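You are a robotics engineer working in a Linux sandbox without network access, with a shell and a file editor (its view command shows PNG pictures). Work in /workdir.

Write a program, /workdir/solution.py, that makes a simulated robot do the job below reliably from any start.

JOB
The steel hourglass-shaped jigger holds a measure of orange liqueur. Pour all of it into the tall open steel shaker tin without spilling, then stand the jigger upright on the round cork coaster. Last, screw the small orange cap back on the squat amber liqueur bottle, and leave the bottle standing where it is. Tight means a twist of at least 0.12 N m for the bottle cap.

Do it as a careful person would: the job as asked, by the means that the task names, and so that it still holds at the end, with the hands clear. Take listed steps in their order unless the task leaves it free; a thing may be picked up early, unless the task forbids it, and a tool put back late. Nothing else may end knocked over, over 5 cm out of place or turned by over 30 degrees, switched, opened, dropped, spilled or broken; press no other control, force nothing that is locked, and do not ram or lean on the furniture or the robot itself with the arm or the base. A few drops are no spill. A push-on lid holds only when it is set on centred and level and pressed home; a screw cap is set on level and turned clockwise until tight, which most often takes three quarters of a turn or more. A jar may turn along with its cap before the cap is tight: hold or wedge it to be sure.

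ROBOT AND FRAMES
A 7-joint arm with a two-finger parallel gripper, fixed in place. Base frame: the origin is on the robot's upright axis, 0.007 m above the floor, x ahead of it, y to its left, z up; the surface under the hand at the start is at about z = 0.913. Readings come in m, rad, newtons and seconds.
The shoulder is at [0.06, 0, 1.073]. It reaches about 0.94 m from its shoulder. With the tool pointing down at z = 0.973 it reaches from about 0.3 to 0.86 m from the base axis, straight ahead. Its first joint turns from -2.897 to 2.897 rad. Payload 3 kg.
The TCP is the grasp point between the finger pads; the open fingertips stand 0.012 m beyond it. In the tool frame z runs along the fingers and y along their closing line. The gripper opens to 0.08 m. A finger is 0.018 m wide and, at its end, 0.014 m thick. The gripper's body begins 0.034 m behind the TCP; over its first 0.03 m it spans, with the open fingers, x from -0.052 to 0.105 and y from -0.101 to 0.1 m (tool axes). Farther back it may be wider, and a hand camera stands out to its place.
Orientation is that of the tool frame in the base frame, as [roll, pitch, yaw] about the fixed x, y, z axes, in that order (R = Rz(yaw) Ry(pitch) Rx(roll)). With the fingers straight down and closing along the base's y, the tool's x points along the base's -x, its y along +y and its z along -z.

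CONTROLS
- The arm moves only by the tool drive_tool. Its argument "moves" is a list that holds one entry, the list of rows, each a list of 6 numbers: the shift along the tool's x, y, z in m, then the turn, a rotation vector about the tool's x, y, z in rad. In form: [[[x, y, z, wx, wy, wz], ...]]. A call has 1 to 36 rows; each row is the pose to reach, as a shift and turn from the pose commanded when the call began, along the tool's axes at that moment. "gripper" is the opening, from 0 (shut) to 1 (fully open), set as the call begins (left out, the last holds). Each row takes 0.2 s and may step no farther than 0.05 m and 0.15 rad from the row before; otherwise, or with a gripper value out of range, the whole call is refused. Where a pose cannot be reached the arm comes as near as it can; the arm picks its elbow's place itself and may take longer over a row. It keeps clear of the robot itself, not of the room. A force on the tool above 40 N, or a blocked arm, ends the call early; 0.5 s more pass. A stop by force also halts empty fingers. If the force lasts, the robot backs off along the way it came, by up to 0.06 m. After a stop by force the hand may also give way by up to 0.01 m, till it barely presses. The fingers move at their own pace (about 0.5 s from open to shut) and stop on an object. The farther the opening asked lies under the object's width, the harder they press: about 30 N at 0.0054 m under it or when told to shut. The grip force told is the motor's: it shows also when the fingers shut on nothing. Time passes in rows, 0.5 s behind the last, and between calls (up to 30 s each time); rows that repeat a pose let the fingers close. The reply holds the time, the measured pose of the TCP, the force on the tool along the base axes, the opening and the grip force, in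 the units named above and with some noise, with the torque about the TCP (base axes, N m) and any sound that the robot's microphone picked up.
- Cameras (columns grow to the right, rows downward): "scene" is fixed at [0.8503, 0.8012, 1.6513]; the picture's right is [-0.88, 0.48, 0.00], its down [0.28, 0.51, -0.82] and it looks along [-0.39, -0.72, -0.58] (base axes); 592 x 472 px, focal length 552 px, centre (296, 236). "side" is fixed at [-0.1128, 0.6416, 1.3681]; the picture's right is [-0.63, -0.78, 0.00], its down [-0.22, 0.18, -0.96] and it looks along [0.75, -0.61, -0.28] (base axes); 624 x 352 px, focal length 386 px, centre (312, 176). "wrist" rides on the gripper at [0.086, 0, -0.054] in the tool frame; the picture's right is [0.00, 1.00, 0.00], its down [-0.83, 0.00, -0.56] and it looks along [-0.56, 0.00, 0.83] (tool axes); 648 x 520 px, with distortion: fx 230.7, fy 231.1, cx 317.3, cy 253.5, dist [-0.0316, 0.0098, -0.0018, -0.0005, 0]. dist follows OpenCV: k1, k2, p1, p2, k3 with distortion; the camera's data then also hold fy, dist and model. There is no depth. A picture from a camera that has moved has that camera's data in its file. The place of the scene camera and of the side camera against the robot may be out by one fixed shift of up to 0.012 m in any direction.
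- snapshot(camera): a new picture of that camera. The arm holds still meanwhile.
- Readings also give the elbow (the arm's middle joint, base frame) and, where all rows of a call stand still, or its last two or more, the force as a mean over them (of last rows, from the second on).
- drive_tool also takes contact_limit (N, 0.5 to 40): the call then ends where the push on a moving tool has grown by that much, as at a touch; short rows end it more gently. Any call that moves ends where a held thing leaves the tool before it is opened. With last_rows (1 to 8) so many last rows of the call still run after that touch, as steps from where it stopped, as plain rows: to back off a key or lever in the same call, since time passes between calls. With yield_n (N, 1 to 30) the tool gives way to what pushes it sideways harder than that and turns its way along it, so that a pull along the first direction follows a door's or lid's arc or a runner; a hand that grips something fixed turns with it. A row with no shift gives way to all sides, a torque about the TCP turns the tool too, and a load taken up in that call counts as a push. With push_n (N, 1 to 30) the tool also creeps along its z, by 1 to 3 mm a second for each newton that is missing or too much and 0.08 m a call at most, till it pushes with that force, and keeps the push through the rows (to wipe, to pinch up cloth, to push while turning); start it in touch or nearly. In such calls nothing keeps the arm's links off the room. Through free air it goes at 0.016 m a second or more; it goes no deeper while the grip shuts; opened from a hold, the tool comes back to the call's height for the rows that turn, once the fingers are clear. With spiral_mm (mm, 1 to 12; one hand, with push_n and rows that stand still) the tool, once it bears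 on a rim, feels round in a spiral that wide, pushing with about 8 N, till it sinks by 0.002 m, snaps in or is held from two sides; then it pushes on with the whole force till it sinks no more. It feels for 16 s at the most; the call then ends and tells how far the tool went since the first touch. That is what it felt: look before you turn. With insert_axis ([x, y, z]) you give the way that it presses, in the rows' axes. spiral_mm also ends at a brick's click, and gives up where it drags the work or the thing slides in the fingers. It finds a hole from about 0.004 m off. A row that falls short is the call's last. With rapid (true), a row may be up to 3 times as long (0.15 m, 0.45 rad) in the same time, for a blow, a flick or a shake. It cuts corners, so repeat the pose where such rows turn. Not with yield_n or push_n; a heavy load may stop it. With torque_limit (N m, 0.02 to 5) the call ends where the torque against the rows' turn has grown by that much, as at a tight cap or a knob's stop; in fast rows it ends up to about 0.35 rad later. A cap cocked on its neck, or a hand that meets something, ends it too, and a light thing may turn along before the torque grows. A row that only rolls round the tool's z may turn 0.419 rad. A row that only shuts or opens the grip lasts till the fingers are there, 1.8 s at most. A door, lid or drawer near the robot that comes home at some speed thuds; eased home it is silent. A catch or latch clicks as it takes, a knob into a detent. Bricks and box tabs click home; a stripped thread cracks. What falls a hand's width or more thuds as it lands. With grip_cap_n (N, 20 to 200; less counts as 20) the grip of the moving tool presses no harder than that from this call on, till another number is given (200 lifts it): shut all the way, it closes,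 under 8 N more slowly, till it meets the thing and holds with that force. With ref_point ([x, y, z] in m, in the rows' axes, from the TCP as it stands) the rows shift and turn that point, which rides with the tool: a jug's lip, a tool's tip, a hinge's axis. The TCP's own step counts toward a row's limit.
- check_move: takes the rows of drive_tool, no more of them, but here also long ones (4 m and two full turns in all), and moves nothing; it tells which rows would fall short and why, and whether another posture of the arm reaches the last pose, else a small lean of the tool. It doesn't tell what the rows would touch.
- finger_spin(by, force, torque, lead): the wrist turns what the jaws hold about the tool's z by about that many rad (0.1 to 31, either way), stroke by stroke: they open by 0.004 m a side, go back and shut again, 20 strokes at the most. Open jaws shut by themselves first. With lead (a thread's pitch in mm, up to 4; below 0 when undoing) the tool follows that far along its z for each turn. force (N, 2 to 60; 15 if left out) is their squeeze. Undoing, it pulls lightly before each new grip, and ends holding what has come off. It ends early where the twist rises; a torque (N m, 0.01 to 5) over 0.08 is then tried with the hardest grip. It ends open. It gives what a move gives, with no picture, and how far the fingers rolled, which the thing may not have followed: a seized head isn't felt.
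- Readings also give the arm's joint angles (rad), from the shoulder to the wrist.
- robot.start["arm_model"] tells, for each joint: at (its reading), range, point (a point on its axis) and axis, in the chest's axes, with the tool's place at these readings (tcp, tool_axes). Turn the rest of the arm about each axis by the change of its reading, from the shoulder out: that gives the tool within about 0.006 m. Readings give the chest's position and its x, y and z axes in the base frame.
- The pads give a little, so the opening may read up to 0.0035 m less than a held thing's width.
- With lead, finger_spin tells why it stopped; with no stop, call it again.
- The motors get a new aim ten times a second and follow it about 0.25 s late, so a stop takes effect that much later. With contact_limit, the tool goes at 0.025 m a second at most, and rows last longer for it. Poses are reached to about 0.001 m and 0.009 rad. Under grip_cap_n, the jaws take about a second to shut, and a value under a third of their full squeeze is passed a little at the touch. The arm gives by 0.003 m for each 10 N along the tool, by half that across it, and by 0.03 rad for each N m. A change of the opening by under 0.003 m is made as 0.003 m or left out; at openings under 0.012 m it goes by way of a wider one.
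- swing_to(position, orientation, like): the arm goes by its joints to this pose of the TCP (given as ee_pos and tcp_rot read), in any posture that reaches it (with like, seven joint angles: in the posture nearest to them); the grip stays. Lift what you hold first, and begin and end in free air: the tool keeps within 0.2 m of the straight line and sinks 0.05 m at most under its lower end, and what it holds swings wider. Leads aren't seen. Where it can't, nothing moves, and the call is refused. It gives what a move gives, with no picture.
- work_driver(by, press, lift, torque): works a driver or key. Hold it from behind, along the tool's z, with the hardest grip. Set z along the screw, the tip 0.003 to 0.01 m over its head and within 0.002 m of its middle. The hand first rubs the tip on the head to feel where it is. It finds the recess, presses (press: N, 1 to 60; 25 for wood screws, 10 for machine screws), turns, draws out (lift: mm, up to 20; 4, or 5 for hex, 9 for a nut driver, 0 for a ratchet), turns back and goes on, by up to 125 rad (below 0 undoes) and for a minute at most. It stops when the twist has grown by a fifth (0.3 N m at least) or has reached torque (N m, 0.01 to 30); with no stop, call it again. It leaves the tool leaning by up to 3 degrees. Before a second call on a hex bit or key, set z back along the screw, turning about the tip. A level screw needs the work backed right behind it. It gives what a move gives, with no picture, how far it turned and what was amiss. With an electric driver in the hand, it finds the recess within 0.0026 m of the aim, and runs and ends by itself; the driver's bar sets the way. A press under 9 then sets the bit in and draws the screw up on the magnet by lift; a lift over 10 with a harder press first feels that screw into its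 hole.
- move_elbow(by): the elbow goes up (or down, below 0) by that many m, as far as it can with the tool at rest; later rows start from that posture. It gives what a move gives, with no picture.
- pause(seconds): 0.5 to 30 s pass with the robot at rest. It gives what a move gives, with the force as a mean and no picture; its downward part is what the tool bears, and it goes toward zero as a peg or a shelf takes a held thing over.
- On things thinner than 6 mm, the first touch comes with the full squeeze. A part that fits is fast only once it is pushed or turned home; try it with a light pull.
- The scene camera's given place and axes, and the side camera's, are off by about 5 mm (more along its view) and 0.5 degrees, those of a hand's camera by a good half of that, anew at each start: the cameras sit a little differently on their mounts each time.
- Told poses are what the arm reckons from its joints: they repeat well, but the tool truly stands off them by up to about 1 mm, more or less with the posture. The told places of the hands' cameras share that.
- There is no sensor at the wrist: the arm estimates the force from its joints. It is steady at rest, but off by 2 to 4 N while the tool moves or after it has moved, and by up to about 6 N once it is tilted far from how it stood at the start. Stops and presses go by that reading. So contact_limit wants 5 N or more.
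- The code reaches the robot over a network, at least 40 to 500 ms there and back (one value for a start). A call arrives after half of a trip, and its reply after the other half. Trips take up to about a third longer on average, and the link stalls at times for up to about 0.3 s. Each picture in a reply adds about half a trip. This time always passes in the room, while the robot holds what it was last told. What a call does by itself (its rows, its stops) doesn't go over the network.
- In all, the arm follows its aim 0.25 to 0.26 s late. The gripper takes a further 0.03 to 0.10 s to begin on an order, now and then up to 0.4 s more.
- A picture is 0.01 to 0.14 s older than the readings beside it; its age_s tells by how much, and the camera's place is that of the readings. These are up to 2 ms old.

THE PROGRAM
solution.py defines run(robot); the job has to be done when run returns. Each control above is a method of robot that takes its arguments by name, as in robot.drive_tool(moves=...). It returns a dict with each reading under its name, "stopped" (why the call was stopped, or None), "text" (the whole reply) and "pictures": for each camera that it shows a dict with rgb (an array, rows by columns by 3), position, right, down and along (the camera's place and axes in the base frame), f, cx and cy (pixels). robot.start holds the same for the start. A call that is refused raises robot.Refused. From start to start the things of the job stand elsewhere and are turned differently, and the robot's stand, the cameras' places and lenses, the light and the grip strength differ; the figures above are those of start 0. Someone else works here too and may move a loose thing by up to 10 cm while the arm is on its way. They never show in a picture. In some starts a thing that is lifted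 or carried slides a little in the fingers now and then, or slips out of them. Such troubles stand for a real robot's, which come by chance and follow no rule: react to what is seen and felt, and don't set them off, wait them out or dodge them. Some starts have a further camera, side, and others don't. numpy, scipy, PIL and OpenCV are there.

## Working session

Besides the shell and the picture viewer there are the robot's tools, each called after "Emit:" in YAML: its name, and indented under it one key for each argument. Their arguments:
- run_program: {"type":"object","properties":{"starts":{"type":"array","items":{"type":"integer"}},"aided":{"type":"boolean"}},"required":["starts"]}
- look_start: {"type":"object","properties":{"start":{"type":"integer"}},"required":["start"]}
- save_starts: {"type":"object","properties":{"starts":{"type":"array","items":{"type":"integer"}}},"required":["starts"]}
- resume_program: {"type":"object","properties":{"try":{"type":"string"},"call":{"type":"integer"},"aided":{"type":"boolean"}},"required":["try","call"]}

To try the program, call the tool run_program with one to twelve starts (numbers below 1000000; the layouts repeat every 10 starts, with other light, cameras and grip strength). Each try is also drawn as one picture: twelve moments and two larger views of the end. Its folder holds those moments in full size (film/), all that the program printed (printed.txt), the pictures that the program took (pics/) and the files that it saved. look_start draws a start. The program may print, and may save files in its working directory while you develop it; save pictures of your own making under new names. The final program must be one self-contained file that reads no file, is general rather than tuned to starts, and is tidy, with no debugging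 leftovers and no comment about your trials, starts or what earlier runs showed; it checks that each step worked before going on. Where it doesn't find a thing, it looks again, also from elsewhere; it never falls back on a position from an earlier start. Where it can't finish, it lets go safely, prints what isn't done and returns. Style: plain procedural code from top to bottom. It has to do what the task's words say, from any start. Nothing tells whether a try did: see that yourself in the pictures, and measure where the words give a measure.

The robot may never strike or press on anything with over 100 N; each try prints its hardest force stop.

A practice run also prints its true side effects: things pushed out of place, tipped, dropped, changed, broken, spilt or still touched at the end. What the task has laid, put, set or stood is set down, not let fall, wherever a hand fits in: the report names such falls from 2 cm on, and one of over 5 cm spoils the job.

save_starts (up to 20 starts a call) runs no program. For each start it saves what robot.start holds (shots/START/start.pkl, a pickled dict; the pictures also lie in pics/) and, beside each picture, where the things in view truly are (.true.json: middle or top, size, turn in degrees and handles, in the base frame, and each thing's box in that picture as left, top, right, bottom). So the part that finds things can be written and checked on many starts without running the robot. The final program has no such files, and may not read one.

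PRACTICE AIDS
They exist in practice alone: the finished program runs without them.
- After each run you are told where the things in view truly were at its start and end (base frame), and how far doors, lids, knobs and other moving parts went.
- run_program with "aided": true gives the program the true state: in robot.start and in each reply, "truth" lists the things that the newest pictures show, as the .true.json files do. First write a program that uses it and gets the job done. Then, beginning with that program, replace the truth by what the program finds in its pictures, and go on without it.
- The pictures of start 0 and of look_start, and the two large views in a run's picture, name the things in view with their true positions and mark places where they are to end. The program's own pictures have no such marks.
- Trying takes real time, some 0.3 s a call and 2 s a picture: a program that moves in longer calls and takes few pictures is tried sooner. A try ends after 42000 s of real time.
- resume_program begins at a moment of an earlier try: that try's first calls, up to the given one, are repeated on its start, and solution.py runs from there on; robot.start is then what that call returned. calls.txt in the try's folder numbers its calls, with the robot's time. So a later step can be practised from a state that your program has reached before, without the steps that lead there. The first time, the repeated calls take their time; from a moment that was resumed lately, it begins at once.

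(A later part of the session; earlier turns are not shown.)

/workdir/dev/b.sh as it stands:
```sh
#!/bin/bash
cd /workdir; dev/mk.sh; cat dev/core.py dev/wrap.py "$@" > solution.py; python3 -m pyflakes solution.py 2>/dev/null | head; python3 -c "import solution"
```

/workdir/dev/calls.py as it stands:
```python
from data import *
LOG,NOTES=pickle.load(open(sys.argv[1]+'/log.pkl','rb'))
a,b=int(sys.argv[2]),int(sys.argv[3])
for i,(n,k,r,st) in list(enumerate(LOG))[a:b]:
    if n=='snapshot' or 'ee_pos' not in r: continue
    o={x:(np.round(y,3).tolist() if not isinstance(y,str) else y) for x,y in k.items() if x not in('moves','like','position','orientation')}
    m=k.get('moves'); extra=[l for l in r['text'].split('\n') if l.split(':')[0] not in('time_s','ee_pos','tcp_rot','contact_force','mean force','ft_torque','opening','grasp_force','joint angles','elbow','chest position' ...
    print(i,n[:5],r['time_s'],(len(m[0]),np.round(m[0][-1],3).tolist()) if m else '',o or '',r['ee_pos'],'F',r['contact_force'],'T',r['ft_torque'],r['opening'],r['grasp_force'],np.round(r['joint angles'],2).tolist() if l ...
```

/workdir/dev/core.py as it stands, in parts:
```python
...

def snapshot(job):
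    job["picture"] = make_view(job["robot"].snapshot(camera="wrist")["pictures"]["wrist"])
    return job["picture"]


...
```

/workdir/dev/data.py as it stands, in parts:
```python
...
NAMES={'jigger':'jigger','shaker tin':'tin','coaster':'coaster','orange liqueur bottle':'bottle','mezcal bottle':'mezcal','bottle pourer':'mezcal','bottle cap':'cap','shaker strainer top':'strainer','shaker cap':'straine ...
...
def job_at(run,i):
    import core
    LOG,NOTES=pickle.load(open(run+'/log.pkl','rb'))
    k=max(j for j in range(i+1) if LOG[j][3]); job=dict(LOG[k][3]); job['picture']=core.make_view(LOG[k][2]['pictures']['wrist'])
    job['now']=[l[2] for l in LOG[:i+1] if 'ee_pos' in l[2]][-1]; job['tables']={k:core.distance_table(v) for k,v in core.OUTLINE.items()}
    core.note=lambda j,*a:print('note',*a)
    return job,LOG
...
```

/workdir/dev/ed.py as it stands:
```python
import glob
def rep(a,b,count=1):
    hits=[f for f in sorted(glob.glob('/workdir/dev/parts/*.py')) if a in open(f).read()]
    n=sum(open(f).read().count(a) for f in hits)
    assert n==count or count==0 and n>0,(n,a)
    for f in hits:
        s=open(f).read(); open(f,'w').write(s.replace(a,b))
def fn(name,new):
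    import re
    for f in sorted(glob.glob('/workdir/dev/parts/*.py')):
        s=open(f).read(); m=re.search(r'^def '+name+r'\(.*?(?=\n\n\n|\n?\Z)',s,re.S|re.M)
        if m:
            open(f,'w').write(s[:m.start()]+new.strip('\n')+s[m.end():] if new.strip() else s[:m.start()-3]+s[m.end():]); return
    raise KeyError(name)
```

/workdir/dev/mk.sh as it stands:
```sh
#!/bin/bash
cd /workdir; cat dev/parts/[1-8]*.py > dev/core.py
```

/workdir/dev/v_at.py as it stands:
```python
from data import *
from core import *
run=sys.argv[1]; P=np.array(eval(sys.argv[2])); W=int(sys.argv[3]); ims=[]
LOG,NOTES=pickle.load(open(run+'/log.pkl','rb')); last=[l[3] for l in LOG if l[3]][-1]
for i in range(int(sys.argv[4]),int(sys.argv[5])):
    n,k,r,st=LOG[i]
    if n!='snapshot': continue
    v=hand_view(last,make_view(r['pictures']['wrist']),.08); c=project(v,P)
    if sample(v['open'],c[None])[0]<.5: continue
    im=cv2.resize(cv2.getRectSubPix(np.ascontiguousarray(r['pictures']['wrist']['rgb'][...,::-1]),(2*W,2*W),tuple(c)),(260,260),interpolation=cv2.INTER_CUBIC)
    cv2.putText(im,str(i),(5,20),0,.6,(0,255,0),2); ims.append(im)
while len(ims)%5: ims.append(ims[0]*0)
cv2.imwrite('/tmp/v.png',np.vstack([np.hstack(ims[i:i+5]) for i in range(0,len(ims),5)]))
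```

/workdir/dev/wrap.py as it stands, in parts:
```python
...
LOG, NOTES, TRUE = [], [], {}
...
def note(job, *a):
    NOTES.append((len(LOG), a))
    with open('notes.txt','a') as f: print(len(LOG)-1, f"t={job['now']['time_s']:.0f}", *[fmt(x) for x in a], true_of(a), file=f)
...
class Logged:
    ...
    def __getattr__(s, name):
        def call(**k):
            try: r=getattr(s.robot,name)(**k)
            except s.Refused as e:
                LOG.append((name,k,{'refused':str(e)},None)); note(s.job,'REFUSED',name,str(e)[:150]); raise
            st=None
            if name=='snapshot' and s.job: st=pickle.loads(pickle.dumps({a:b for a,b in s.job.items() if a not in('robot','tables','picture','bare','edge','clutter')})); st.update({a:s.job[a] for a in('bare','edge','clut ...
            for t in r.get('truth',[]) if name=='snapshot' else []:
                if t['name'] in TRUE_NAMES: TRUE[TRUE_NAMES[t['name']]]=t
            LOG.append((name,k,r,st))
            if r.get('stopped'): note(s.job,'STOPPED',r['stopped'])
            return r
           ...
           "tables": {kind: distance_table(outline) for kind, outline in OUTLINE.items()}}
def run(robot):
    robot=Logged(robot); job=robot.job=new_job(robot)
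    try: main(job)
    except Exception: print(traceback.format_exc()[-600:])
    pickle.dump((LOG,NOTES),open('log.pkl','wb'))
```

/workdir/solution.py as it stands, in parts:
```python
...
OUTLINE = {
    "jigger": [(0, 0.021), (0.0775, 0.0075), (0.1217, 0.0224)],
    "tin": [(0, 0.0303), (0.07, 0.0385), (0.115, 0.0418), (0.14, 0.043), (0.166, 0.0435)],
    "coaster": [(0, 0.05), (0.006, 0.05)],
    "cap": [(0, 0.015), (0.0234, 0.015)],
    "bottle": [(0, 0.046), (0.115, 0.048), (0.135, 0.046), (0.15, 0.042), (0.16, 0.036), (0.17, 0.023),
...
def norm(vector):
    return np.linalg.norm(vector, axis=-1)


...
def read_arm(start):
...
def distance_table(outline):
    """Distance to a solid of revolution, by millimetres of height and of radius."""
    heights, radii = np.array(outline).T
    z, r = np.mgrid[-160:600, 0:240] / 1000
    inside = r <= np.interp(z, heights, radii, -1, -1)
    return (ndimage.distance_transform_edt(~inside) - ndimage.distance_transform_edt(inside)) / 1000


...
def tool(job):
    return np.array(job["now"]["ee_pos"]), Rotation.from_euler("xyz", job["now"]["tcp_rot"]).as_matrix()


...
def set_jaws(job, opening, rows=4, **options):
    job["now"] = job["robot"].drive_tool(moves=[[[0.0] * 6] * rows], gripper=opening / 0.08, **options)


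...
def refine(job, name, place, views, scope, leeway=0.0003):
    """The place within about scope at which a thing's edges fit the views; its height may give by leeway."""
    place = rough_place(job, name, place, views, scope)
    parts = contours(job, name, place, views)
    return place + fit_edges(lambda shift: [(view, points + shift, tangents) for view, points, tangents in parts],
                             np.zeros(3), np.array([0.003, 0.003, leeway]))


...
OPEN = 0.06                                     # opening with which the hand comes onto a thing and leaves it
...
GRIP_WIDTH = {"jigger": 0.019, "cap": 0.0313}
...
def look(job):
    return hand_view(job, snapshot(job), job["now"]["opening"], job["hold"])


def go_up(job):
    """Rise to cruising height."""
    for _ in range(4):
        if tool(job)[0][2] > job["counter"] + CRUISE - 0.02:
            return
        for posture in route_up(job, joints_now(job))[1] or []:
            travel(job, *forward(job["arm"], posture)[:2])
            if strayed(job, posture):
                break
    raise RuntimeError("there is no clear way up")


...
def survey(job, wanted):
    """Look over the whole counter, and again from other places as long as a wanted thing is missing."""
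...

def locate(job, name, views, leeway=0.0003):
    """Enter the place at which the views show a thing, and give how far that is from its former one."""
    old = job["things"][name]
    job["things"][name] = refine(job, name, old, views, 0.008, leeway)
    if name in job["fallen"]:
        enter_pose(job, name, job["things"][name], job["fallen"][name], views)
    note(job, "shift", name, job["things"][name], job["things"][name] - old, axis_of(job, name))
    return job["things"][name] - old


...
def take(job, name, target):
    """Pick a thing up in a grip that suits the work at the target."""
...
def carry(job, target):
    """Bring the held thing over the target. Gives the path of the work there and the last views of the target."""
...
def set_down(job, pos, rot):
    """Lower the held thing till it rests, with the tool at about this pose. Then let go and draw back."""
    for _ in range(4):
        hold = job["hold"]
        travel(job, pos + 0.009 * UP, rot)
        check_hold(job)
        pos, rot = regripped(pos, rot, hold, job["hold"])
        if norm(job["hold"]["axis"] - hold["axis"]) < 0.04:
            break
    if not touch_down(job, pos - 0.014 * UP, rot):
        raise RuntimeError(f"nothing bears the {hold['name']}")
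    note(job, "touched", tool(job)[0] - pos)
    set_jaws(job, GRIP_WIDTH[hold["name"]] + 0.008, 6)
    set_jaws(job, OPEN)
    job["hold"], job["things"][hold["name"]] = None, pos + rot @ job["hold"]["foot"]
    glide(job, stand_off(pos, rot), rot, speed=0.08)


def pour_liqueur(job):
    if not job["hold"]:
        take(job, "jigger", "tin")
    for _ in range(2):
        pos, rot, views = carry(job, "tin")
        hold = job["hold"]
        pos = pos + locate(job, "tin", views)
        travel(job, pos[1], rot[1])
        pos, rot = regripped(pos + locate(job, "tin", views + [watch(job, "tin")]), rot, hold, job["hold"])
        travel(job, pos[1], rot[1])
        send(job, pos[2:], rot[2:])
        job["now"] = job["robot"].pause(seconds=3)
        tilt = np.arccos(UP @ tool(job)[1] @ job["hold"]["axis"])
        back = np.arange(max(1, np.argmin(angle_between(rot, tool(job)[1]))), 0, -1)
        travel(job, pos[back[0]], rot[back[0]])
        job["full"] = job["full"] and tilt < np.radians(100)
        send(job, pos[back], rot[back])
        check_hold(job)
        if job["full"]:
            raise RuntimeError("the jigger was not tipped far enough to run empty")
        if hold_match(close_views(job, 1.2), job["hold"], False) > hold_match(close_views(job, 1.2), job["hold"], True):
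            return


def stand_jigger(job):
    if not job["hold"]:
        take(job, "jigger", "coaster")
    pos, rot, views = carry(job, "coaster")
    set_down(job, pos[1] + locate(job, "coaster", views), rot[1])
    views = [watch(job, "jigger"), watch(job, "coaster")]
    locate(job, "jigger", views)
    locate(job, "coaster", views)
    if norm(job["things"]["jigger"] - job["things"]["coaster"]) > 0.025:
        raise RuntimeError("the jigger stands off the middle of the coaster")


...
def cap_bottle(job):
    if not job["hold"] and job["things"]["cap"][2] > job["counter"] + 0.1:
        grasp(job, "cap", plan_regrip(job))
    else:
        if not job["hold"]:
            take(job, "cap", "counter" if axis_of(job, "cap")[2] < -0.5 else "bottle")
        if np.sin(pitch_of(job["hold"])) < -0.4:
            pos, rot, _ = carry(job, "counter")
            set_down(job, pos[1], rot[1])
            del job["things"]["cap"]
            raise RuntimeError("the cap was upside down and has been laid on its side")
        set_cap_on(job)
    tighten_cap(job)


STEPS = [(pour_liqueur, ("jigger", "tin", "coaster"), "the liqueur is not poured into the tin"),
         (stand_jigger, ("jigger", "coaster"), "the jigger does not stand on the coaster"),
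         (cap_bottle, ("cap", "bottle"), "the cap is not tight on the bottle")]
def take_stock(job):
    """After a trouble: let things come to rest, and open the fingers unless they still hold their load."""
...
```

```bash
cd /workdir/dev; export OMP_NUM_THREADS=1 OPENBLAS_NUM_THREADS=1
cat > /tmp/p.py <<'EOF'
from ed import *
rep('''    set_jaws(job, GRIP_WIDTH[hold["name"]] + 0.008, 6)
    set_jaws(job, OPEN)
''','''    for _ in range(4):
        set_jaws(job, job["now"]["opening"] + 0.0032, 2)
    set_jaws(job, OPEN)
''')
rep('''def locate(job, name, views, leeway=0.0003):''','''def locate(job, name, views, leeway=0.0003, scope=0.008):''')
rep('''refine(job, name, old, views, 0.008, leeway)''','''refine(job, name, old, views, scope, leeway)''')
rep('''    views = [watch(job, "jigger"), watch(job, "coaster")]
    locate(job, "jigger", views)
    locate(job, "coaster", views)
    if norm(job["things"]["jigger"] - job["things"]["coaster"]) > 0.025:''','''    locate(job, "jigger", [look(job)], scope=0.018)
    watch(job, "jigger")
    locate(job, "coaster", [watch(job, "coaster")])
    if norm(job["things"]["jigger"] - job["things"]["coaster"]) > 0.02:''')
rep('''def pour_liqueur(job):
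    if not job["hold"]:
        take(job, "jigger", "tin")
''','''def pour_liqueur(job):
    if job["full"] and "jigger" in job["fallen"]:
        job["full"], job["spilt"] = False, True
    if not job["full"]:
        return
    if not job["hold"]:
        take(job, "jigger", "tin")
''')
rep('''            pos, rot, _ = carry(job, "counter")
            set_down(job, pos[1], rot[1])
            del job["things"]["cap"]''','''            put_aside(job)
            del job["things"]["cap"]''')
rep('''def pour_liqueur(job):''','''def put_aside(job):
    pos, rot, _ = carry(job, "counter")
    set_down(job, pos[1], rot[1])


def pour_liqueur(job):''')
fn('main','''
def attempt(job, action, tries):
    """Try an action till it gets through without trouble."""
    for _ in range(tries):
        try:
            return action(job)
        except (RuntimeError, job["robot"].Refused) as trouble:
            print(f"Trouble: {trouble}.")
            note(job, "TROUBLE", str(trouble))
            take_stock(job)


def work(job):
    """Do the steps that are left, in their order."""
    if not job["hold"]:
        survey(job, [name for _, names, _ in job["steps"] for name in names])
    while job["steps"]:
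        step, names, _ = job["steps"][0]
        missing = [name for name in names if name not in job["things"]]
        if missing and not job["hold"]:
            raise RuntimeError(f"the {missing[0]} is not found")
        step(job)
        job["steps"].pop(0)


def withdraw(job):
    if job["hold"]:
        put_aside(job)
    go_up(job)


def run(robot):
    job = {
        "robot": robot, "now": robot.start, "arm": read_arm(robot.start), "dice": np.random.default_rng(0),
        "tables": {kind: distance_table(outline) for kind, outline in OUTLINE.items()},
        "things": {}, "fallen": {},  # the place of each known thing, and the axis of those that are not upright
        "counter": 0.92, "clutter": np.ones((1, 1)), "mapped": False,  # measured in the first survey
        "hold": None,  # name, foot and axis of what is in the fingers, in the tool frame
        "full": True, "spilt": False, "strokes": 0, "steps": list(STEPS)}
    note(job, "begin")
    attempt(job, work, 10)
    attempt(job, withdraw, 3)
    left = ["the jigger fell over before it was poured"] * job["spilt"] + [text for _, _, text in job["steps"]]
    print("Not done: " + "; ".join(left) + "." if left else "Done.")
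''')
s=open('wrap.py').read()
s=s[:s.index('def run(robot):')]+'''real_run=run
def run(robot):
    robot=Logged(robot)
    try: real_run(robot)
    except Exception: print(traceback.format_exc()[-600:])
    pickle.dump((LOG,NOTES),open('log.pkl','wb'))
'''
s=s.replace("    NOTES.append((len(LOG), a))","    if a[0]=='begin': job['robot'].job=job\n    NOTES.append((len(LOG), a))").replace("('robot','tables',","('robot','steps','tables',")
open('wrap.py','w').write(s)
EOF
PYTHONPATH=. python3 /tmp/p.py
cat > f_drop.py <<'EOF'

# practice harness: lets go of the load once on the way
DROPS={'coaster':2,'bottle':2}
real_watch=watch
def watch(job,name):
    if job['hold'] and name in DROPS:
        DROPS[name]-=1
        if DROPS[name]==0:
            set_jaws(job,0.07,3); set_jaws(job,0,6); note(job,'DROPPED',tool(job)[0])
    return real_watch(job,name)
EOF
./b.sh dev/f_drop.py; tail -3 ../solution.py
```

```text
        if DROPS[name]==0:
            set_jaws(job,0.07,3); set_jaws(job,0,6); note(job,'DROPPED',tool(job)[0])
    return real_watch(job,name)
```

Emit:
run_program:
  starts: [60,61,63,65,66,69]
  aided: true

```text
start 60: the program ran to its end; ended at 711 s after 254 calls; force stops 0; side effects: jigger tipped; jigger was dropped, not set down; picture: runs/022_start60/film.png
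truly, at the start (base frame, m): jigger middle [0.756, 0.281, 0.981], turned -111.0 degrees; shaker tin middle [0.602, 0.198, 1.003], turned 163.0 degrees; coaster top [0.427, 0.254, 0.926], turned 160.0 degrees; orange liqueur bottle middle [0.747, -0.028, 1.029], turned -75.0 degrees
truly, at the end (base frame, m): jigger middle [0.538, 0.257, 0.942], turned -89.0 degrees; shaker tin middle [0.602, 0.198, 1.003], turned 163.0 degrees; coaster top [0.427, 0.254, 0.926], turned 160.0 degrees; orange liqueur bottle middle [0.747, -0.028, 1.029], turned -75.0 degrees; bottle pourer middle [0.865, 0.039, 1.293], turned -135.0 degrees; mezcal bottle middle [0.865, 0.039, 1.095], turned -135.0 degrees
Trouble: the jigger is not in the fingers.
Trouble: there is no clear way to take the jigger.
Trouble: there is no clear way to take the jigger.
Trouble: there is no clear way to take the jigger.
Trouble: there is no clear way to take the jigger.
Trouble: there is no clear way to take the jigger.
Trouble: there is no clear way to take the jigger.
Trouble: there is no clear way to take the jigger.
Trouble: there is no clear way to take the jigger.
Trouble: there is no clear way to take the jigger.
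Not done: the jigger does not stand on the coaster; the cap is not tight on the bottle.

start 61: the program ran to its end; ended at 1137 s after 650 calls; force stops 0; side effects: none; picture: runs/022_start61/film.png
truly, at the start (base frame, m): jigger middle [0.308, 0.548, 0.987], turned -10.0 degrees; shaker tin middle [0.632, 0.456, 1.009], turned -160.0 degrees; coaster top [0.267, 0.701, 0.932], turned 139.0 degrees; orange liqueur bottle middle [0.315, 0.27, 1.035], turned -162.0 degrees; bottle pourer middle [0.442, 0.314, 1.299], turned -178.0 degrees; mezcal bottle middle [0.442, 0.314, 1.101], turned -178.0 degrees; ice cube middle [0.401, -0.076, 1.015], turned 106.0 degrees; ice cube middle [0.441, -0.096, 1.015], turned 28.0 degrees; ice cube middle [0.363, -0.099, 1.015], turned 153.0 degrees; lime juice glass middle [0.396, 0.044, 0.962], turned 92.0 degrees; ice cube middle [0.403, -0.121, 1.015], turned 121.0 degrees; ice cube middle [0.398, -0.078, 0.991], turned 72.0 degrees; pint glass middle [0.634, 0.119, 1.001], turned 92.0 degrees; ice cube middle [0.438, -0.095, 0.991], turned 53.0 degrees; ice cube middle [0.443, -0.142, 1.015], turned -33.0 degrees; ice cube middle [0.364, -0.103, 0.991], turned 174.0 degrees
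truly, at the end (base frame, m): jigger middle [0.266, 0.7, 0.993], turned 73.0 degrees; shaker tin middle [0.632, 0.456, 1.009], turned -160.0 degrees; coaster top [0.267, 0.701, 0.932], turned 139.0 degrees; orange liqueur bottle middle [0.315, 0.273, 1.035], turned -170.0 degrees; bottle pourer middle [0.442, 0.314, 1.299], turned -178.0 degrees; bottle cap middle [0.315, 0.273, 1.135], turned -27.0 degrees; mezcal bottle middle [0.442, 0.314, 1.101], turned -178.0 degrees
Trouble: the jigger is not in the fingers.
Trouble: the jigger is not where it was.
Trouble: the cap is not in the fingers.
Trouble: the cap was upside down and has been laid on its side.
Trouble: the cap is not where it was.
Done.

start 63: the program ran to its end; ended at 956 s after 427 calls; force stops 2, the hardest at 61 N; side effects: none; picture: runs/022_start63/film.png
truly, at the start (base frame, m): jigger middle [0.636, 0.068, 0.975], turned -145.0 degrees; shaker tin middle [0.853, 0.293, 0.997], turned -165.0 degrees; coaster top [0.468, 0.213, 0.92], turned -84.0 degrees; orange liqueur bottle middle [0.735, -0.056, 1.023], turned 113.0 degrees
truly, at the end (base frame, m): jigger middle [0.465, 0.214, 0.981], turned 133.0 degrees; shaker tin middle [0.853, 0.293, 0.997], turned -165.0 degrees; coaster top [0.468, 0.213, 0.92], turned -84.0 degrees; orange liqueur bottle middle [0.735, -0.056, 1.023], turned 113.0 degrees
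Trouble: the jigger is not in the fingers.
Trouble: the cap is not in the fingers.
Trouble: the hand was held up at the cap.
Trouble: the arm fell short of its aim.
Trouble: the hand was held up at the cap.
Trouble: the arm fell short of its aim.
Trouble: the hand was held up at the cap.
Trouble: the arm fell short of its aim.
Trouble: there is no clear way across.
Trouble: the hand was held up at the cap.
Trouble: the arm fell short of its aim.
Not done: the cap is not tight on the bottle.

start 65: the program ran to its end; ended at 576 s after 323 calls; force stops 0; side effects: liqueur/cap tipped; picture: runs/022_start65/film.png
truly, at the start (base frame, m): jigger middle [0.682, 0.095, 0.972], turned 61.0 degrees; shaker tin middle [0.769, 0.387, 0.994], turned -26.0 degrees; coaster top [0.458, 0.318, 0.917], turned -27.0 degrees; orange liqueur bottle middle [0.836, 0.238, 1.02], turned -68.0 degrees; bottle pourer middle [0.878, 0.074, 1.284], turned -133.0 degrees
truly, at the end (base frame, m): jigger middle [0.458, 0.318, 0.978], turned 69.0 degrees; shaker tin middle [0.769, 0.387, 0.994], turned -26.0 degrees; coaster top [0.458, 0.318, 0.917], turned -27.0 degrees; orange liqueur bottle middle [0.836, 0.238, 1.02], turned -68.0 degrees; bottle pourer middle [0.878, 0.074, 1.284], turned -133.0 degrees; mezcal bottle middle [0.878, 0.074, 1.086], turned -133.0 degrees
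Trouble: the jigger is not in the fingers.
Trouble: the cap is not in the fingers.
Trouble: there is no clear way to take the cap.
Trouble: there is no clear way to take the cap.
Trouble: there is no clear way to take the cap.
Trouble: there is no clear way to take the cap.
Trouble: there is no clear way to take the cap.
Trouble: there is no clear way to take the cap.
Trouble: there is no clear way to take the cap.
Trouble: there is no clear way to take the cap.
Not done: the cap is not tight on the bottle.

start 66: the program ran to its end; ended at 643 s after 296 calls; force stops 0; side effects: liqueur/cap tipped; liqueur/cap on the floor; picture: runs/022_start66/film.png
truly, at the start (base frame, m): jigger middle [0.553, 0.247, 0.974], turned -129.0 degrees; shaker tin middle [0.773, 0.473, 0.996], turned -1.0 degrees; coaster top [0.494, 0.353, 0.919], turned 32.0 degrees; orange liqueur bottle middle [0.768, 0.042, 1.022], turned 143.0 degrees
truly, at the end (base frame, m): jigger middle [0.495, 0.354, 0.98], turned -109.0 degrees; shaker tin middle [0.773, 0.473, 0.996], turned -1.0 degrees; coaster top [0.494, 0.353, 0.919], turned 32.0 degrees; orange liqueur bottle middle [0.768, 0.042, 1.022], turned 143.0 degrees
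Trouble: the cap is not in the fingers.
Trouble: the hand was held up at the cap.
Trouble: the arm fell short of its aim.
Trouble: there is no clear way to take the cap.
Trouble: there is no clear way to take the cap.
Trouble: there is no clear way to take the cap.
Trouble: there is no clear way to take the cap.
Trouble: there is no clear way to take the cap.
Trouble: the hand was held up at the cap.
Trouble: the arm fell short of its aim.
Not done: the cap is not tight on the bottle.

start 69: the program ran to its end; ended at 961 s after 490 calls; force stops 1, the hardest at 54 N; side effects: liqueur/cap tipped; picture: runs/022_start69/film.png
truly, at the start (base frame, m): jigger middle [0.484, 0.145, 0.971], turned -32.0 degrees; shaker tin middle [0.74, 0.225, 0.993], turned -35.0 degrees; coaster top [0.466, 0.319, 0.916], turned 123.0 degrees; orange liqueur bottle middle [0.715, -0.017, 1.019], turned 68.0 degrees
truly, at the end (base frame, m): jigger middle [0.467, 0.325, 0.977], turned 74.0 degrees; shaker tin middle [0.74, 0.225, 0.993], turned -35.0 degrees; coaster top [0.468, 0.325, 0.916], turned 121.0 degrees; orange liqueur bottle middle [0.715, -0.017, 1.019], turned 68.0 degrees; bottle pourer middle [0.836, 0.049, 1.283], turned -133.0 degrees
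Trouble: the jigger is not in the fingers.
Trouble: the jigger is not where it was.
Trouble: the cap is not in the fingers.
Trouble: stopped in row 19: the held thing left the tool.
Trouble: the cap was upside down and has been laid on its side.
Trouble: stopped in row 4: the held thing left the tool.
Trouble: the cap was upside down and has been laid on its side.
Trouble: the hand was held up at the cap.
Trouble: the cap is not where it was.
Trouble: the cap is not in the fingers.
Not done: the cap is not tight on the bottle.
```

```bash
cd /workdir/dev; cat > fall.py <<'EOF'
from data import *
for run in sys.argv[1:]:
    LOG,NOTES=pickle.load(open('../runs/'+run+'/log.pkl','rb')); print('==',run); T={}; N={}; last=None
    for i,a in NOTES: N.setdefault(i,[]).append(a)
    for i,(n,k,r,st) in enumerate(LOG):
        for a in N.get(i,[]):
            line=None
            if a[0] in('TROUBLE','DROPPED','STOPPED') and 'force on the tool changed' not in str(a[1]): line=f"{a[0][:4]} {str(a[1])[:70]} "+(str(LOG[i-1][2].get('ee_pos')) if 'held' in str(a[1]) or 'short' in str(a[1]) else '')
            if a[0]=='things':
                s=next((l[3] for l in LOG[i:] if l[3]),None)
                if s: line='  '+' ; '.join(f"{nm} {(s['things'][nm]+h*s['fallen'].get(nm,np.array([0,0,1]))).round(3) if nm in s['things'] else None} {np.round(s['fallen'][nm],2) if nm in s['fallen'] else ''} T {T.get(nm)}" for nm,h in(('jigger',.061),('cap',.0117)))
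            if line and line[:40]!=last: print(i,line)
            if line and a[0]!='things': last=line[:40]
        for t in r.get('truth',[]):
            if t['name'] in('jigger','bottle cap'): T[NAMES[t['name']]]=(t['centre'],t['tilt'])
EOF
python3 fall.py 022_start60 022_start61 022_start63 022_start65 022_start66 022_start69 | awk '{k=$2 $3 $4 $5 $NF $(NF-1); if (k!=p) print; p=k}' | cut -c1-210
```

```text
== 022_start60
19   jigger [0.754 0.283 0.979]  T ([0.756, 0.281, 0.981], 0) ; cap [0.675 0.316 0.93 ]  T None
55 DROP [0.454 0.251 1.08 ] 
55 TROU the jigger is not in the fingers 
77   jigger [0.535 0.258 0.941] [1.   0.04 0.  ] T ([0.538, 0.257, 0.942], 91) ; cap [0.675 0.316 0.93 ]  T ([0.677, 0.315, 0.932], 0)
77 TROU there is no clear way to take the jigger 
99   jigger [0.535 0.258 0.94 ] [1.   0.03 0.  ] T ([0.538, 0.257, 0.942], 91) ; cap [0.675 0.316 0.93 ]  T ([0.677, 0.315, 0.932], 0)
165   jigger [0.535 0.258 0.941] [1.   0.03 0.  ] T ([0.538, 0.257, 0.942], 91) ; cap [0.675 0.316 0.93 ]  T ([0.677, 0.315, 0.932], 0)
187   jigger [0.535 0.258 0.94 ] [1.   0.03 0.  ] T ([0.538, 0.257, 0.942], 91) ; cap [0.675 0.316 0.93 ]  T ([0.677, 0.315, 0.932], 0)
209   jigger [0.535 0.258 0.941] [1.   0.03 0.  ] T ([0.538, 0.257, 0.942], 91) ; cap [0.675 0.316 0.93 ]  T ([0.677, 0.315, 0.932], 0)
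231   jigger [0.535 0.258 0.94 ] [1.   0.03 0.  ] T ([0.538, 0.257, 0.942], 91) ; cap [0.675 0.316 0.93 ]  T ([0.677, 0.315, 0.932], 0)
== 022_start61
20   jigger [0.307 0.549 0.985]  T ([0.308, 0.548, 0.987], 0) ; cap [0.492 0.644 0.936]  T None
56 DROP [0.421 0.585 1.029] 
56 TROU the jigger is not in the fingers 
79   jigger [0.465 0.607 0.948] [0.99 0.11 0.  ] T ([0.466, 0.609, 0.948], 91) ; cap [0.491 0.644 0.936]  T ([0.492, 0.644, 0.938], 0)
87 TROU the jigger is not where it was 
110   jigger [0.377 0.584 0.948] [0.99 0.12 0.  ] T ([0.378, 0.585, 0.948], 91) ; cap [0.489 0.648 0.936]  T ([0.49, 0.647, 0.938], 0)
176 DROP [0.313 0.411 1.156] 
176 TROU the cap is not in the fingers 
197   jigger [0.265 0.701 0.991]  T ([0.266, 0.7, 0.993], 0) ; cap [0.249 0.388 0.937] [ 0.  0. -1.] T ([0.25, 0.389, 0.939], 174)
230 TROU the cap was upside down and has been laid on its side 
253   jigger [0.265 0.701 0.991]  T ([0.266, 0.7, 0.993], 0) ; cap [0.39  0.56  0.938]  T ([0.39, 0.56, 0.941], 90)
266 TROU the cap is not where it was 
288   jigger [0.265 0.701 0.991]  T ([0.266, 0.7, 0.993], 0) ; cap [0.389 0.56  0.94 ] [0.72 0.7  0.  ] T ([0.39, 0.56, 0.941], 90)
== 022_start63
20   jigger [0.636 0.067 0.975]  T ([0.636, 0.068, 0.975], 0) ; cap [0.675 0.291 0.925]  T None
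56 DROP [0.508 0.288 1.107] 
56 TROU the jigger is not in the fingers 
78   jigger [0.615 0.306 0.933] [0.99 0.13 0.  ] T ([0.615, 0.307, 0.936], 91) ; cap [0.677 0.277 0.925]  T ([0.677, 0.277, 0.926], 0)
93 STOP stopped in row 1: the force on the tool passed its limit at 61 N (the  
149 DROP [ 0.737 -0.058  1.186] 
149 TROU the cap is not in the fingers 
172   jigger [0.465 0.213 0.98 ]  T ([0.465, 0.214, 0.981], 0) ; cap None  T ([0.738, -0.061, 1.136], 29)
198 TROU the hand was held up at the cap [0.0491, 0.7882, 0.9447]
201 TROU the arm fell short of its aim [0.0617, 0.7674, 1.0507]
225   jigger [0.465 0.214 0.98 ]  T ([0.465, 0.214, 0.981], 0) ; cap [0.059 0.79  0.927] [-0.56  0.83  0.  ] T ([0.738, -0.061, 1.136], 29)
239 TROU the hand was held up at the cap [0.0453, 0.7924, 0.945]
242 TROU the arm fell short of its aim [0.0396, 0.7779, 1.0783]
266   jigger [0.465 0.213 0.98 ]  T ([0.465, 0.214, 0.981], 0) ; cap [0.059 0.791 0.926] [-0.56  0.83  0.  ] T ([0.738, -0.061, 1.136], 29)
279 STOP stopped in row 7: the force on the tool passed its limit at 40 N (the  
279 TROU the hand was held up at the cap [0.046, 0.7905, 0.9457]
304   jigger [0.465 0.213 0.98 ]  T ([0.465, 0.214, 0.981], 0) ; cap None  T ([0.738, -0.061, 1.136], 29)
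324 TROU the arm fell short of its aim [0.0688, 0.5015, 1.3778]
346   jigger [0.465 0.214 0.98 ]  T ([0.465, 0.214, 0.981], 0) ; cap None  T ([0.738, -0.061, 1.136], 29)
360   jigger [0.465 0.213 0.98 ]  T ([0.465, 0.214, 0.981], 0) ; cap [0.059 0.791 0.926] [-0.65  0.76  0.  ] T ([0.738, -0.061, 1.136], 29)
360 TROU there is no clear way across 
382   jigger [0.465 0.213 0.98 ]  T ([0.465, 0.214, 0.981], 0) ; cap None  T ([0.738, -0.061, 1.136], 29)
421 TROU the hand was held up at the cap [0.0495, 0.7916, 0.9434]
424 TROU the arm fell short of its aim [0.0688, 0.7903, 1.0212]
== 022_start65
20   jigger [0.682 0.096 0.971]  T ([0.682, 0.095, 0.972], 0) ; cap [0.683 0.346 0.922]  T None
56 DROP [0.454 0.237 1.066] 
56 TROU the jigger is not in the fingers 
81   jigger [0.442 0.239 0.971]  T ([0.442, 0.238, 0.972], 0) ; cap [0.683 0.346 0.922]  T ([0.683, 0.345, 0.923], 0)
146 DROP [0.775 0.276 1.217] 
146 TROU the cap is not in the fingers 
168   jigger [0.458 0.319 0.976]  T ([0.458, 0.318, 0.978], 0) ; cap [0.442 0.462 0.923]  T ([0.774, 0.276, 1.21], 4)
168 TROU there is no clear way to take the cap 
190   jigger [0.458 0.319 0.976]  T ([0.458, 0.318, 0.978], 0) ; cap [0.442 0.462 0.923]  T ([0.774, 0.276, 1.21], 4)
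256   jigger [0.459 0.32  0.976]  T ([0.458, 0.318, 0.978], 0) ; cap [0.442 0.462 0.923]  T ([0.774, 0.276, 1.21], 4)
278   jigger [0.458 0.319 0.976]  T ([0.458, 0.318, 0.978], 0) ; cap [0.442 0.462 0.923]  T ([0.774, 0.276, 1.21], 4)
== 022_start66
20   jigger [0.554 0.246 0.973]  T ([0.553, 0.247, 0.974], 0) ; cap [0.707 0.385 0.925]  T None
57 DROP [0.494 0.348 1.017] 
98 DROP [0.756 0.125 1.183] 
98 TROU the cap is not in the fingers 
120   jigger [0.496 0.353 0.98 ]  T ([0.495, 0.354, 0.98], 0) ; cap None  T ([0.756, 0.125, 1.177], 8)
143 TROU the hand was held up at the cap [0.0396, 0.8213, 0.9425]
146 TROU the arm fell short of its aim [0.0324, 0.7778, 1.0593]
170   jigger [0.496 0.353 0.98 ]  T ([0.495, 0.354, 0.98], 0) ; cap [0.049 0.824 0.927] [-0.31  0.95  0.  ] T ([0.756, 0.125, 1.177], 8)
170 TROU there is no clear way to take the cap 
192   jigger [0.496 0.353 0.98 ]  T ([0.495, 0.354, 0.98], 0) ; cap [0.047 0.826 0.925] [-0.47  0.88  0.  ] T ([0.756, 0.125, 1.177], 8)
291 TROU the hand was held up at the cap [0.0376, 0.822, 0.9446]
294 TROU the arm fell short of its aim [0.0888, 0.7436, 1.1256]
== 022_start69
20   jigger [0.484 0.146 0.971]  T ([0.484, 0.145, 0.971], 0) ; cap [0.642 0.321 0.921]  T None
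56 DROP [0.46  0.252 1.058] 
56 TROU the jigger is not in the fingers 
79   jigger [0.445 0.229 0.971]  T ([0.446, 0.229, 0.971], 0) ; cap [0.642 0.322 0.921]  T ([0.642, 0.32, 0.922], 0)
87 TROU the jigger is not where it was 
109   jigger [0.445 0.229 0.971]  T ([0.446, 0.229, 0.971], 0) ; cap [0.642 0.322 0.921]  T ([0.642, 0.32, 0.922], 0)
174 DROP [0.674 0.145 1.197] 
174 TROU the cap is not in the fingers 
195   jigger [0.467 0.327 0.976]  T ([0.467, 0.325, 0.977], 0) ; cap [0.671 0.122 0.921] [ 0.  0. -1.] T ([0.67, 0.119, 0.924], 174)
219 STOP stopped in row 19: the held thing left the tool; the commanded pose is [0.5622, 0.1886, 0.9615]
219 TROU stopped in row 19: the held thing left the tool [0.5622, 0.1886, 0.9615]
244   jigger [0.467 0.327 0.976]  T ([0.467, 0.325, 0.977], 0) ; cap [0.568 0.197 0.921] [ 0.  0. -1.] T ([0.568, 0.196, 0.922], 180)
278 TROU the cap was upside down and has been laid on its side 
301   jigger [0.467 0.327 0.976]  T ([0.467, 0.325, 0.977], 0) ; cap [0.556 0.188 0.919]  T ([0.557, 0.187, 0.926], 90)
323 STOP stopped in row 4: the held thing left the tool; the commanded pose is  [0.6041, 0.1217, 1.0648]
323 TROU stopped in row 4: the held thing left the tool [0.6041, 0.1217, 1.0648]
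345   jigger [0.467 0.327 0.976]  T ([0.467, 0.325, 0.977], 0) ; cap [0.61  0.179 0.922] [ 0.  0. -1.] T ([0.61, 0.178, 0.922], 180)
379 TROU the cap was upside down and has been laid on its side 
402   jigger [0.467 0.326 0.976]  T ([0.467, 0.325, 0.977], 0) ; cap [0.559 0.183 0.919]  T ([0.56, 0.183, 0.926], 90)
416 STOP stopped in row 3: the force on the tool passed its limit at 54 N (the  
416 TROU the hand was held up at the cap [0.562, 0.1822, 0.923]
438   jigger [0.467 0.327 0.976]  T ([0.467, 0.325, 0.977], 0) ; cap [0.558 0.184 0.908]  T ([0.56, 0.183, 0.926], 90)
448 TROU the cap is not where it was 
470   jigger [0.467 0.327 0.976]  T ([0.467, 0.325, 0.977], 0) ; cap [0.559 0.182 0.92 ]  T ([0.56, 0.183, 0.926], 90)
487 TROU the cap is not in the fingers 
```

```bash
cd /workdir/dev; python3 v_at.py ../runs/022_start65 "[0.442,0.462,0.923]" 45 148 170; python3 calls.py ../runs/022_start63 88 97 | cut -c1-250;  grep -E "^8[0-7] " ../runs/022_start69/notes.txt | cut -c1-200; python3 calls.py ../runs/022_start69 208 221 | cut -c1-200; grep -E "^2(0|1)[0-9] " ../runs/022_start69/notes.txt | cut -c1-200
```

```text
88 drive 191.8 (7, [0.001, 0.002, 0.032, -0.001, -0.005, -0.0])  [0.6286, 0.3054, 0.9456] F [-1.2, -5.0, 12.5] T [-0.38, -0.27, -0.14] 0.0601 0.1  
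90 drive 193.2 (3, [0.0, 0.001, 0.007, 0.011, -0.003, -0.009])  [0.6283, 0.3053, 0.9453] F [-6.1, -11.1, 25.7] T [-0.96, -0.13, -0.4] 0.0601 0.0  
92 drive 194.4 (4, [0.0, 0.0, 0.0, 0.0, 0.0, 0.0]) {'gripper': 0.388} [0.6274, 0.3076, 0.9405] F [-0.6, 1.7, 0.8] T [-0.02, -0.06, -0.03] 0.0373 0.0  stops so far: 1, the hardest at 61 N | stopped in row 1: the force on the tool passed its limit at 6
93 drive 196.4 (6, [0.0, 0.0, 0.0, 0.0, 0.0, 0.0]) {'gripper': 0.0, 'grip_cap_n': 60} [0.6279, 0.3063, 0.9403] F [0.9, -0.8, -0.2] T [0.12, 0.19, -0.03] 0.0185 32.8  stops so far: 1, the hardest at 61 N
95 drive 199.1 (7, [-0.006, -0.012, -0.027, 0.0, 0.0, 0.0])  [0.6277, 0.3062, 0.9696] F [-0.1, -0.8, -0.3] T [0.08, -0.14, -0.09] 0.0185 33.5  stops so far: 1, the hardest at 61 N
84 t=171 watch jigger [0.4482 0.2312 0.91  ] 0.44 0.34 100.00 TRUE [0.446, 0.229, 0.971] 0
86 t=174 watch jigger [0.4462 0.2291 0.91  ] 0.30 0.29 123.00 TRUE [0.446, 0.229, 0.971] 0
86 t=174 TROUBLE the jigger is not where it was 
209 drive 394.3 (3, [-0.001, 0.0, 0.0, 0.001, 0.001, 0.0])  [0.6691, 0.1213, 0.9299] F [0.5, -1.0, 0.1] T [0.25, 0.18, 0.07] 0.0601 0.1  
211 drive 396.3 (4, [0.0, 0.0, 0.0, 0.0, 0.0, 0.0]) {'gripper': 0.541} [0.6692, 0.1209, 0.9299] F [-0.7, -0.3, 0.7] T [0.21, 0.06, 0.02] 0.0429 0.1  
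212 drive 398.4 (6, [0.0, 0.0, 0.0, 0.0, 0.0, 0.0]) {'gripper': 0.0, 'grip_cap_n': 60} [0.6691, 0.1209, 0.9299] F [-0.7, -0.3, 0.7] T [0.21, 0.06, 0.02] 0.0314 33.0  
214 drive 401.1 (7, [-0.014, -0.0, -0.027, 0.0, 0.0, 0.0])  [0.669, 0.1214, 0.9592] F [0.2, -1.9, -0.2] T [0.2, 0.04, 0.12] 0.0314 32.2  
216 drive 405.6 (10, [0.08, 0.067, -0.052, -0.056, 0.15, 0.306])  [0.5761, 0.192, 0.9677] F [0.5, 0.2, -0.3] T [0.1, 0.1, 0.04] 0.0314 33.1  
218 drive 410.4 (27, [0.017, -0.011, 0.001, -0.124, 0.791, 1.31])  [0.5622, 0.1886, 0.9615] F [-0.3, -3.2, 2.2] T [0.23, -0.02, -0.18] 0.0 25.8  stopped in row 19: the held thing left the tool; the co
219 pause 413.1  {'seconds': 2} [0.5622, 0.1885, 0.9615] F [-0.1, -3.5, 2.4] T [0.26, 0.0, -0.17] 0.0 26.1  
220 drive 415.0 (4, [0.0, 0.0, 0.0, 0.0, 0.0, 0.0]) {'gripper': 1.0} [0.5622, 0.1885, 0.9615] F [-0.1, -3.5, 2.4] T [0.26, -0.01, -0.17] 0.0799 0.1  
200 t=381 watch cap [0.6705 0.1216 0.9323] 0.83 0.92 115.00 TRUE [0.636, 0.312, 1.11] 1
202 t=383 watch cap [0.671  0.1221 0.9322] 0.83 0.94 115.00 TRUE [0.636, 0.312, 1.11] 1
204 t=387 watch cap [0.673  0.1212 0.9324] 0.81 0.97 114.00 TRUE [0.636, 0.312, 1.11] 1
204 t=387 shift cap [0.6687 0.1213 0.935 ] [-0.0024 -0.0003  0.0027] [ 0.  0. -1.] TRUE [0.636, 0.312, 1.11] 1
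206 t=390 watch cap [0.6713 0.1212 0.9344] 0.80 0.96 114.00 TRUE [0.636, 0.312, 1.11] 1
206 t=390 shift cap [0.669  0.1214 0.9349] [ 0.0003  0.0001 -0.0002] [ 0.  0. -1.] TRUE [0.636, 0.312, 1.11] 1
208 t=393 watch cap [0.6722 0.1212 0.9345] 0.67 0.90 114.00 TRUE [0.636, 0.312, 1.11] 1
208 t=393 shift cap [0.6697 0.1213 0.9347] [ 0.0007 -0.0002 -0.0002] [ 0.  0. -1.] TRUE [0.636, 0.312, 1.11] 1
210 t=394 watch cap [0.6709 0.1211 0.9346] 0.71 0.88 113.00 TRUE [0.636, 0.312, 1.11] 1
213 t=398 hold cap [-0.0062 -0.0004 -0.0012] [0.4978 0.     0.8673] 0.61 0.46 0.61 0.0314 TRUE [0.67, 0.12, 0.922] 180
215 t=401 hold cap [-0.0076 -0.0004 -0.0003] [0.4978 0.     0.8673] 0.65 0.63 0.65 0.0314 TRUE [0.67, 0.121, 0.951] 180
215 t=401 carry counter 4.42 ([0.5763 0.192  0.9671] [0.5584 0.1874 0.9596]) 
217 t=406 hold cap [-0.0076 -0.0004 -0.0003] [0.4978 0.     0.8673] 0.64 0.62 0.64 0.0314 TRUE [0.577, 0.193, 0.96] 166
218 t=406 STOPPED stopped in row 19: the held thing left the tool; the commanded pose is now the measured one 
218 t=410 TROUBLE stopped in row 19: the held thing left the tool 
```

View /tmp/v.png

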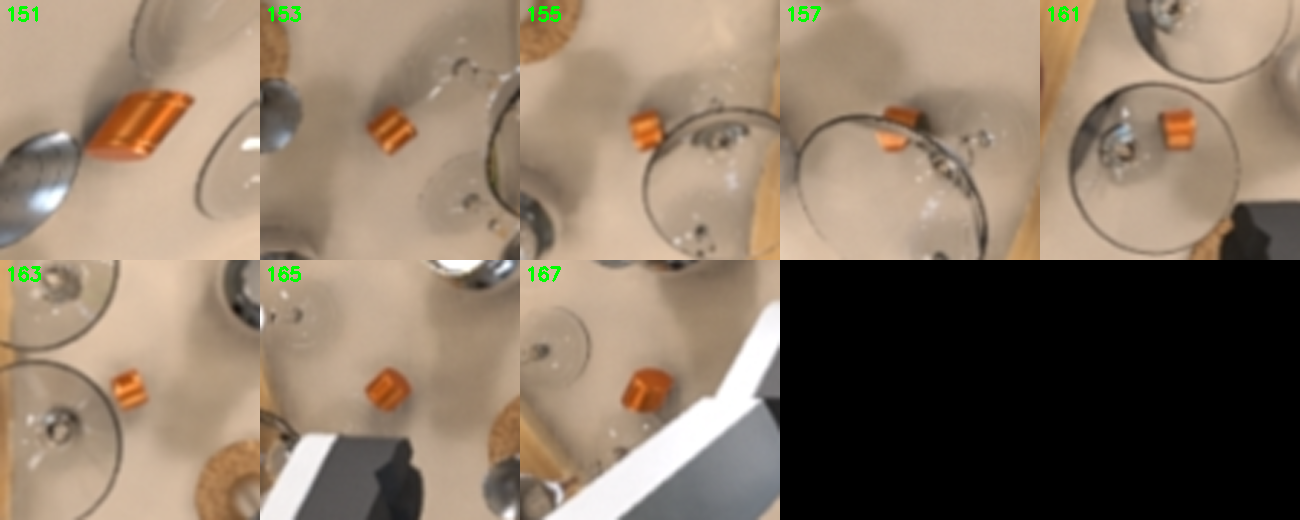

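```bash
cd /workdir/dev; cat > v_call.py <<'EOF'
from data import *
import cv2
ims=[]
for a in sys.argv[1:]:
    run,idx=a.split(':'); LOG,_=pickle.load(open('../runs/'+run+'/log.pkl','rb'))
    for i in idx.split(','):
        i=max(j for j in range(int(i)+1) if LOG[j][0]=='snapshot')
        im=cv2.resize(np.ascontiguousarray(LOG[i][2]['pictures']['wrist']['rgb'][...,::-1]),None,fx=.72,fy=.72,interpolation=cv2.INTER_AREA); cv2.putText(im,f'{run} {i}',(5,365),0,.6,(0,0,255),2); ims.append(im)
while len(ims)%3: ims.append(ims[0]*0)
cv2.imwrite('/tmp/v.png',np.vstack([np.hstack(ims[i:i+3]) for i in range(0,len(ims),3)]))
EOF
python3 v_call.py 022_start63:85,87,89 022_start69:84,86,412; grep -E "^(7[7-9]|8[0-9]|9[0-4]) " ../runs/022_start63/notes.txt | grep -v -E " (find|rest) " | cut -c1-190
```

```text
77 t=145 things {'coaster': array([0.4673, 0.2118, 0.9135]), 'tin': array([0.854 , 0.2928, 0.9124]), 'bottle': array([ 0.7365, -0.0578,  0.9135]), 'mezcal': array([0.8678, 0.0181, 0.9135]), 
77 t=145 grip jigger 6.60 12.30 0.22 [ 0.4348  0.4551 -0.1412  1.6177  0.5587  1.2819 -3.2342] 
77 t=145 grip jigger 6.60 12.15 0.22 [-0.1643  0.5159  0.5857  1.6399  0.2213  1.1862 -3.0381] 
77 t=145 grip jigger 6.63 12.18 0.22 [-0.4205  0.6481  0.9249  1.6444 -0.0187  1.1688 -2.8907] 
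81 t=181 watch jigger [0.5538 0.2987 0.9334] 0.31 0.50 74.66 TRUE [0.615, 0.307, 0.936] 91
83 t=183 watch jigger [0.5531 0.2991 0.9334] 0.47 0.50 54.00 TRUE [0.615, 0.307, 0.936] 91
85 t=187 watch jigger [0.5516 0.3004 0.9334] 0.53 0.51 163.00 TRUE [0.615, 0.307, 0.936] 91
85 t=187 shift jigger [0.5535 0.2979 0.9377] [-0.0008 -0.0009  0.0043] [0.9905 0.1372 0.    ] TRUE [0.615, 0.307, 0.936] 91
87 t=190 watch jigger [0.5536 0.2982 0.9376] 0.56 0.42 161.00 TRUE [0.615, 0.307, 0.936] 91
87 t=190 shift jigger [0.5535 0.2978 0.9376] [ 0.     -0.0001 -0.0001] [0.9901 0.1403 0.    ] TRUE [0.615, 0.307, 0.936] 91
89 t=192 watch jigger [0.5535 0.298  0.9374] 0.42 0.47 161.00 TRUE [0.615, 0.307, 0.936] 91
89 t=192 shift jigger [0.5535 0.2978 0.9375] [-0.0001 -0.     -0.0002] [0.9899 0.1415 0.    ] TRUE [0.615, 0.307, 0.936] 91
91 t=193 watch jigger [0.5536 0.2978 0.9376] 0.43 0.44 161.00 TRUE [0.615, 0.307, 0.936] 91
92 t=193 STOPPED stopped in row 1: the force on the tool passed its limit at 61 N (the readings are from after the stop); the commanded pose is now the measured one 
94 t=196 hold jigger [-0.0724  0.0001  0.0179] [ 0.9821  0.     -0.1881] 0.39 0.0258 0.29 0.0185 TRUE [0.615, 0.306, 0.936] 90
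```

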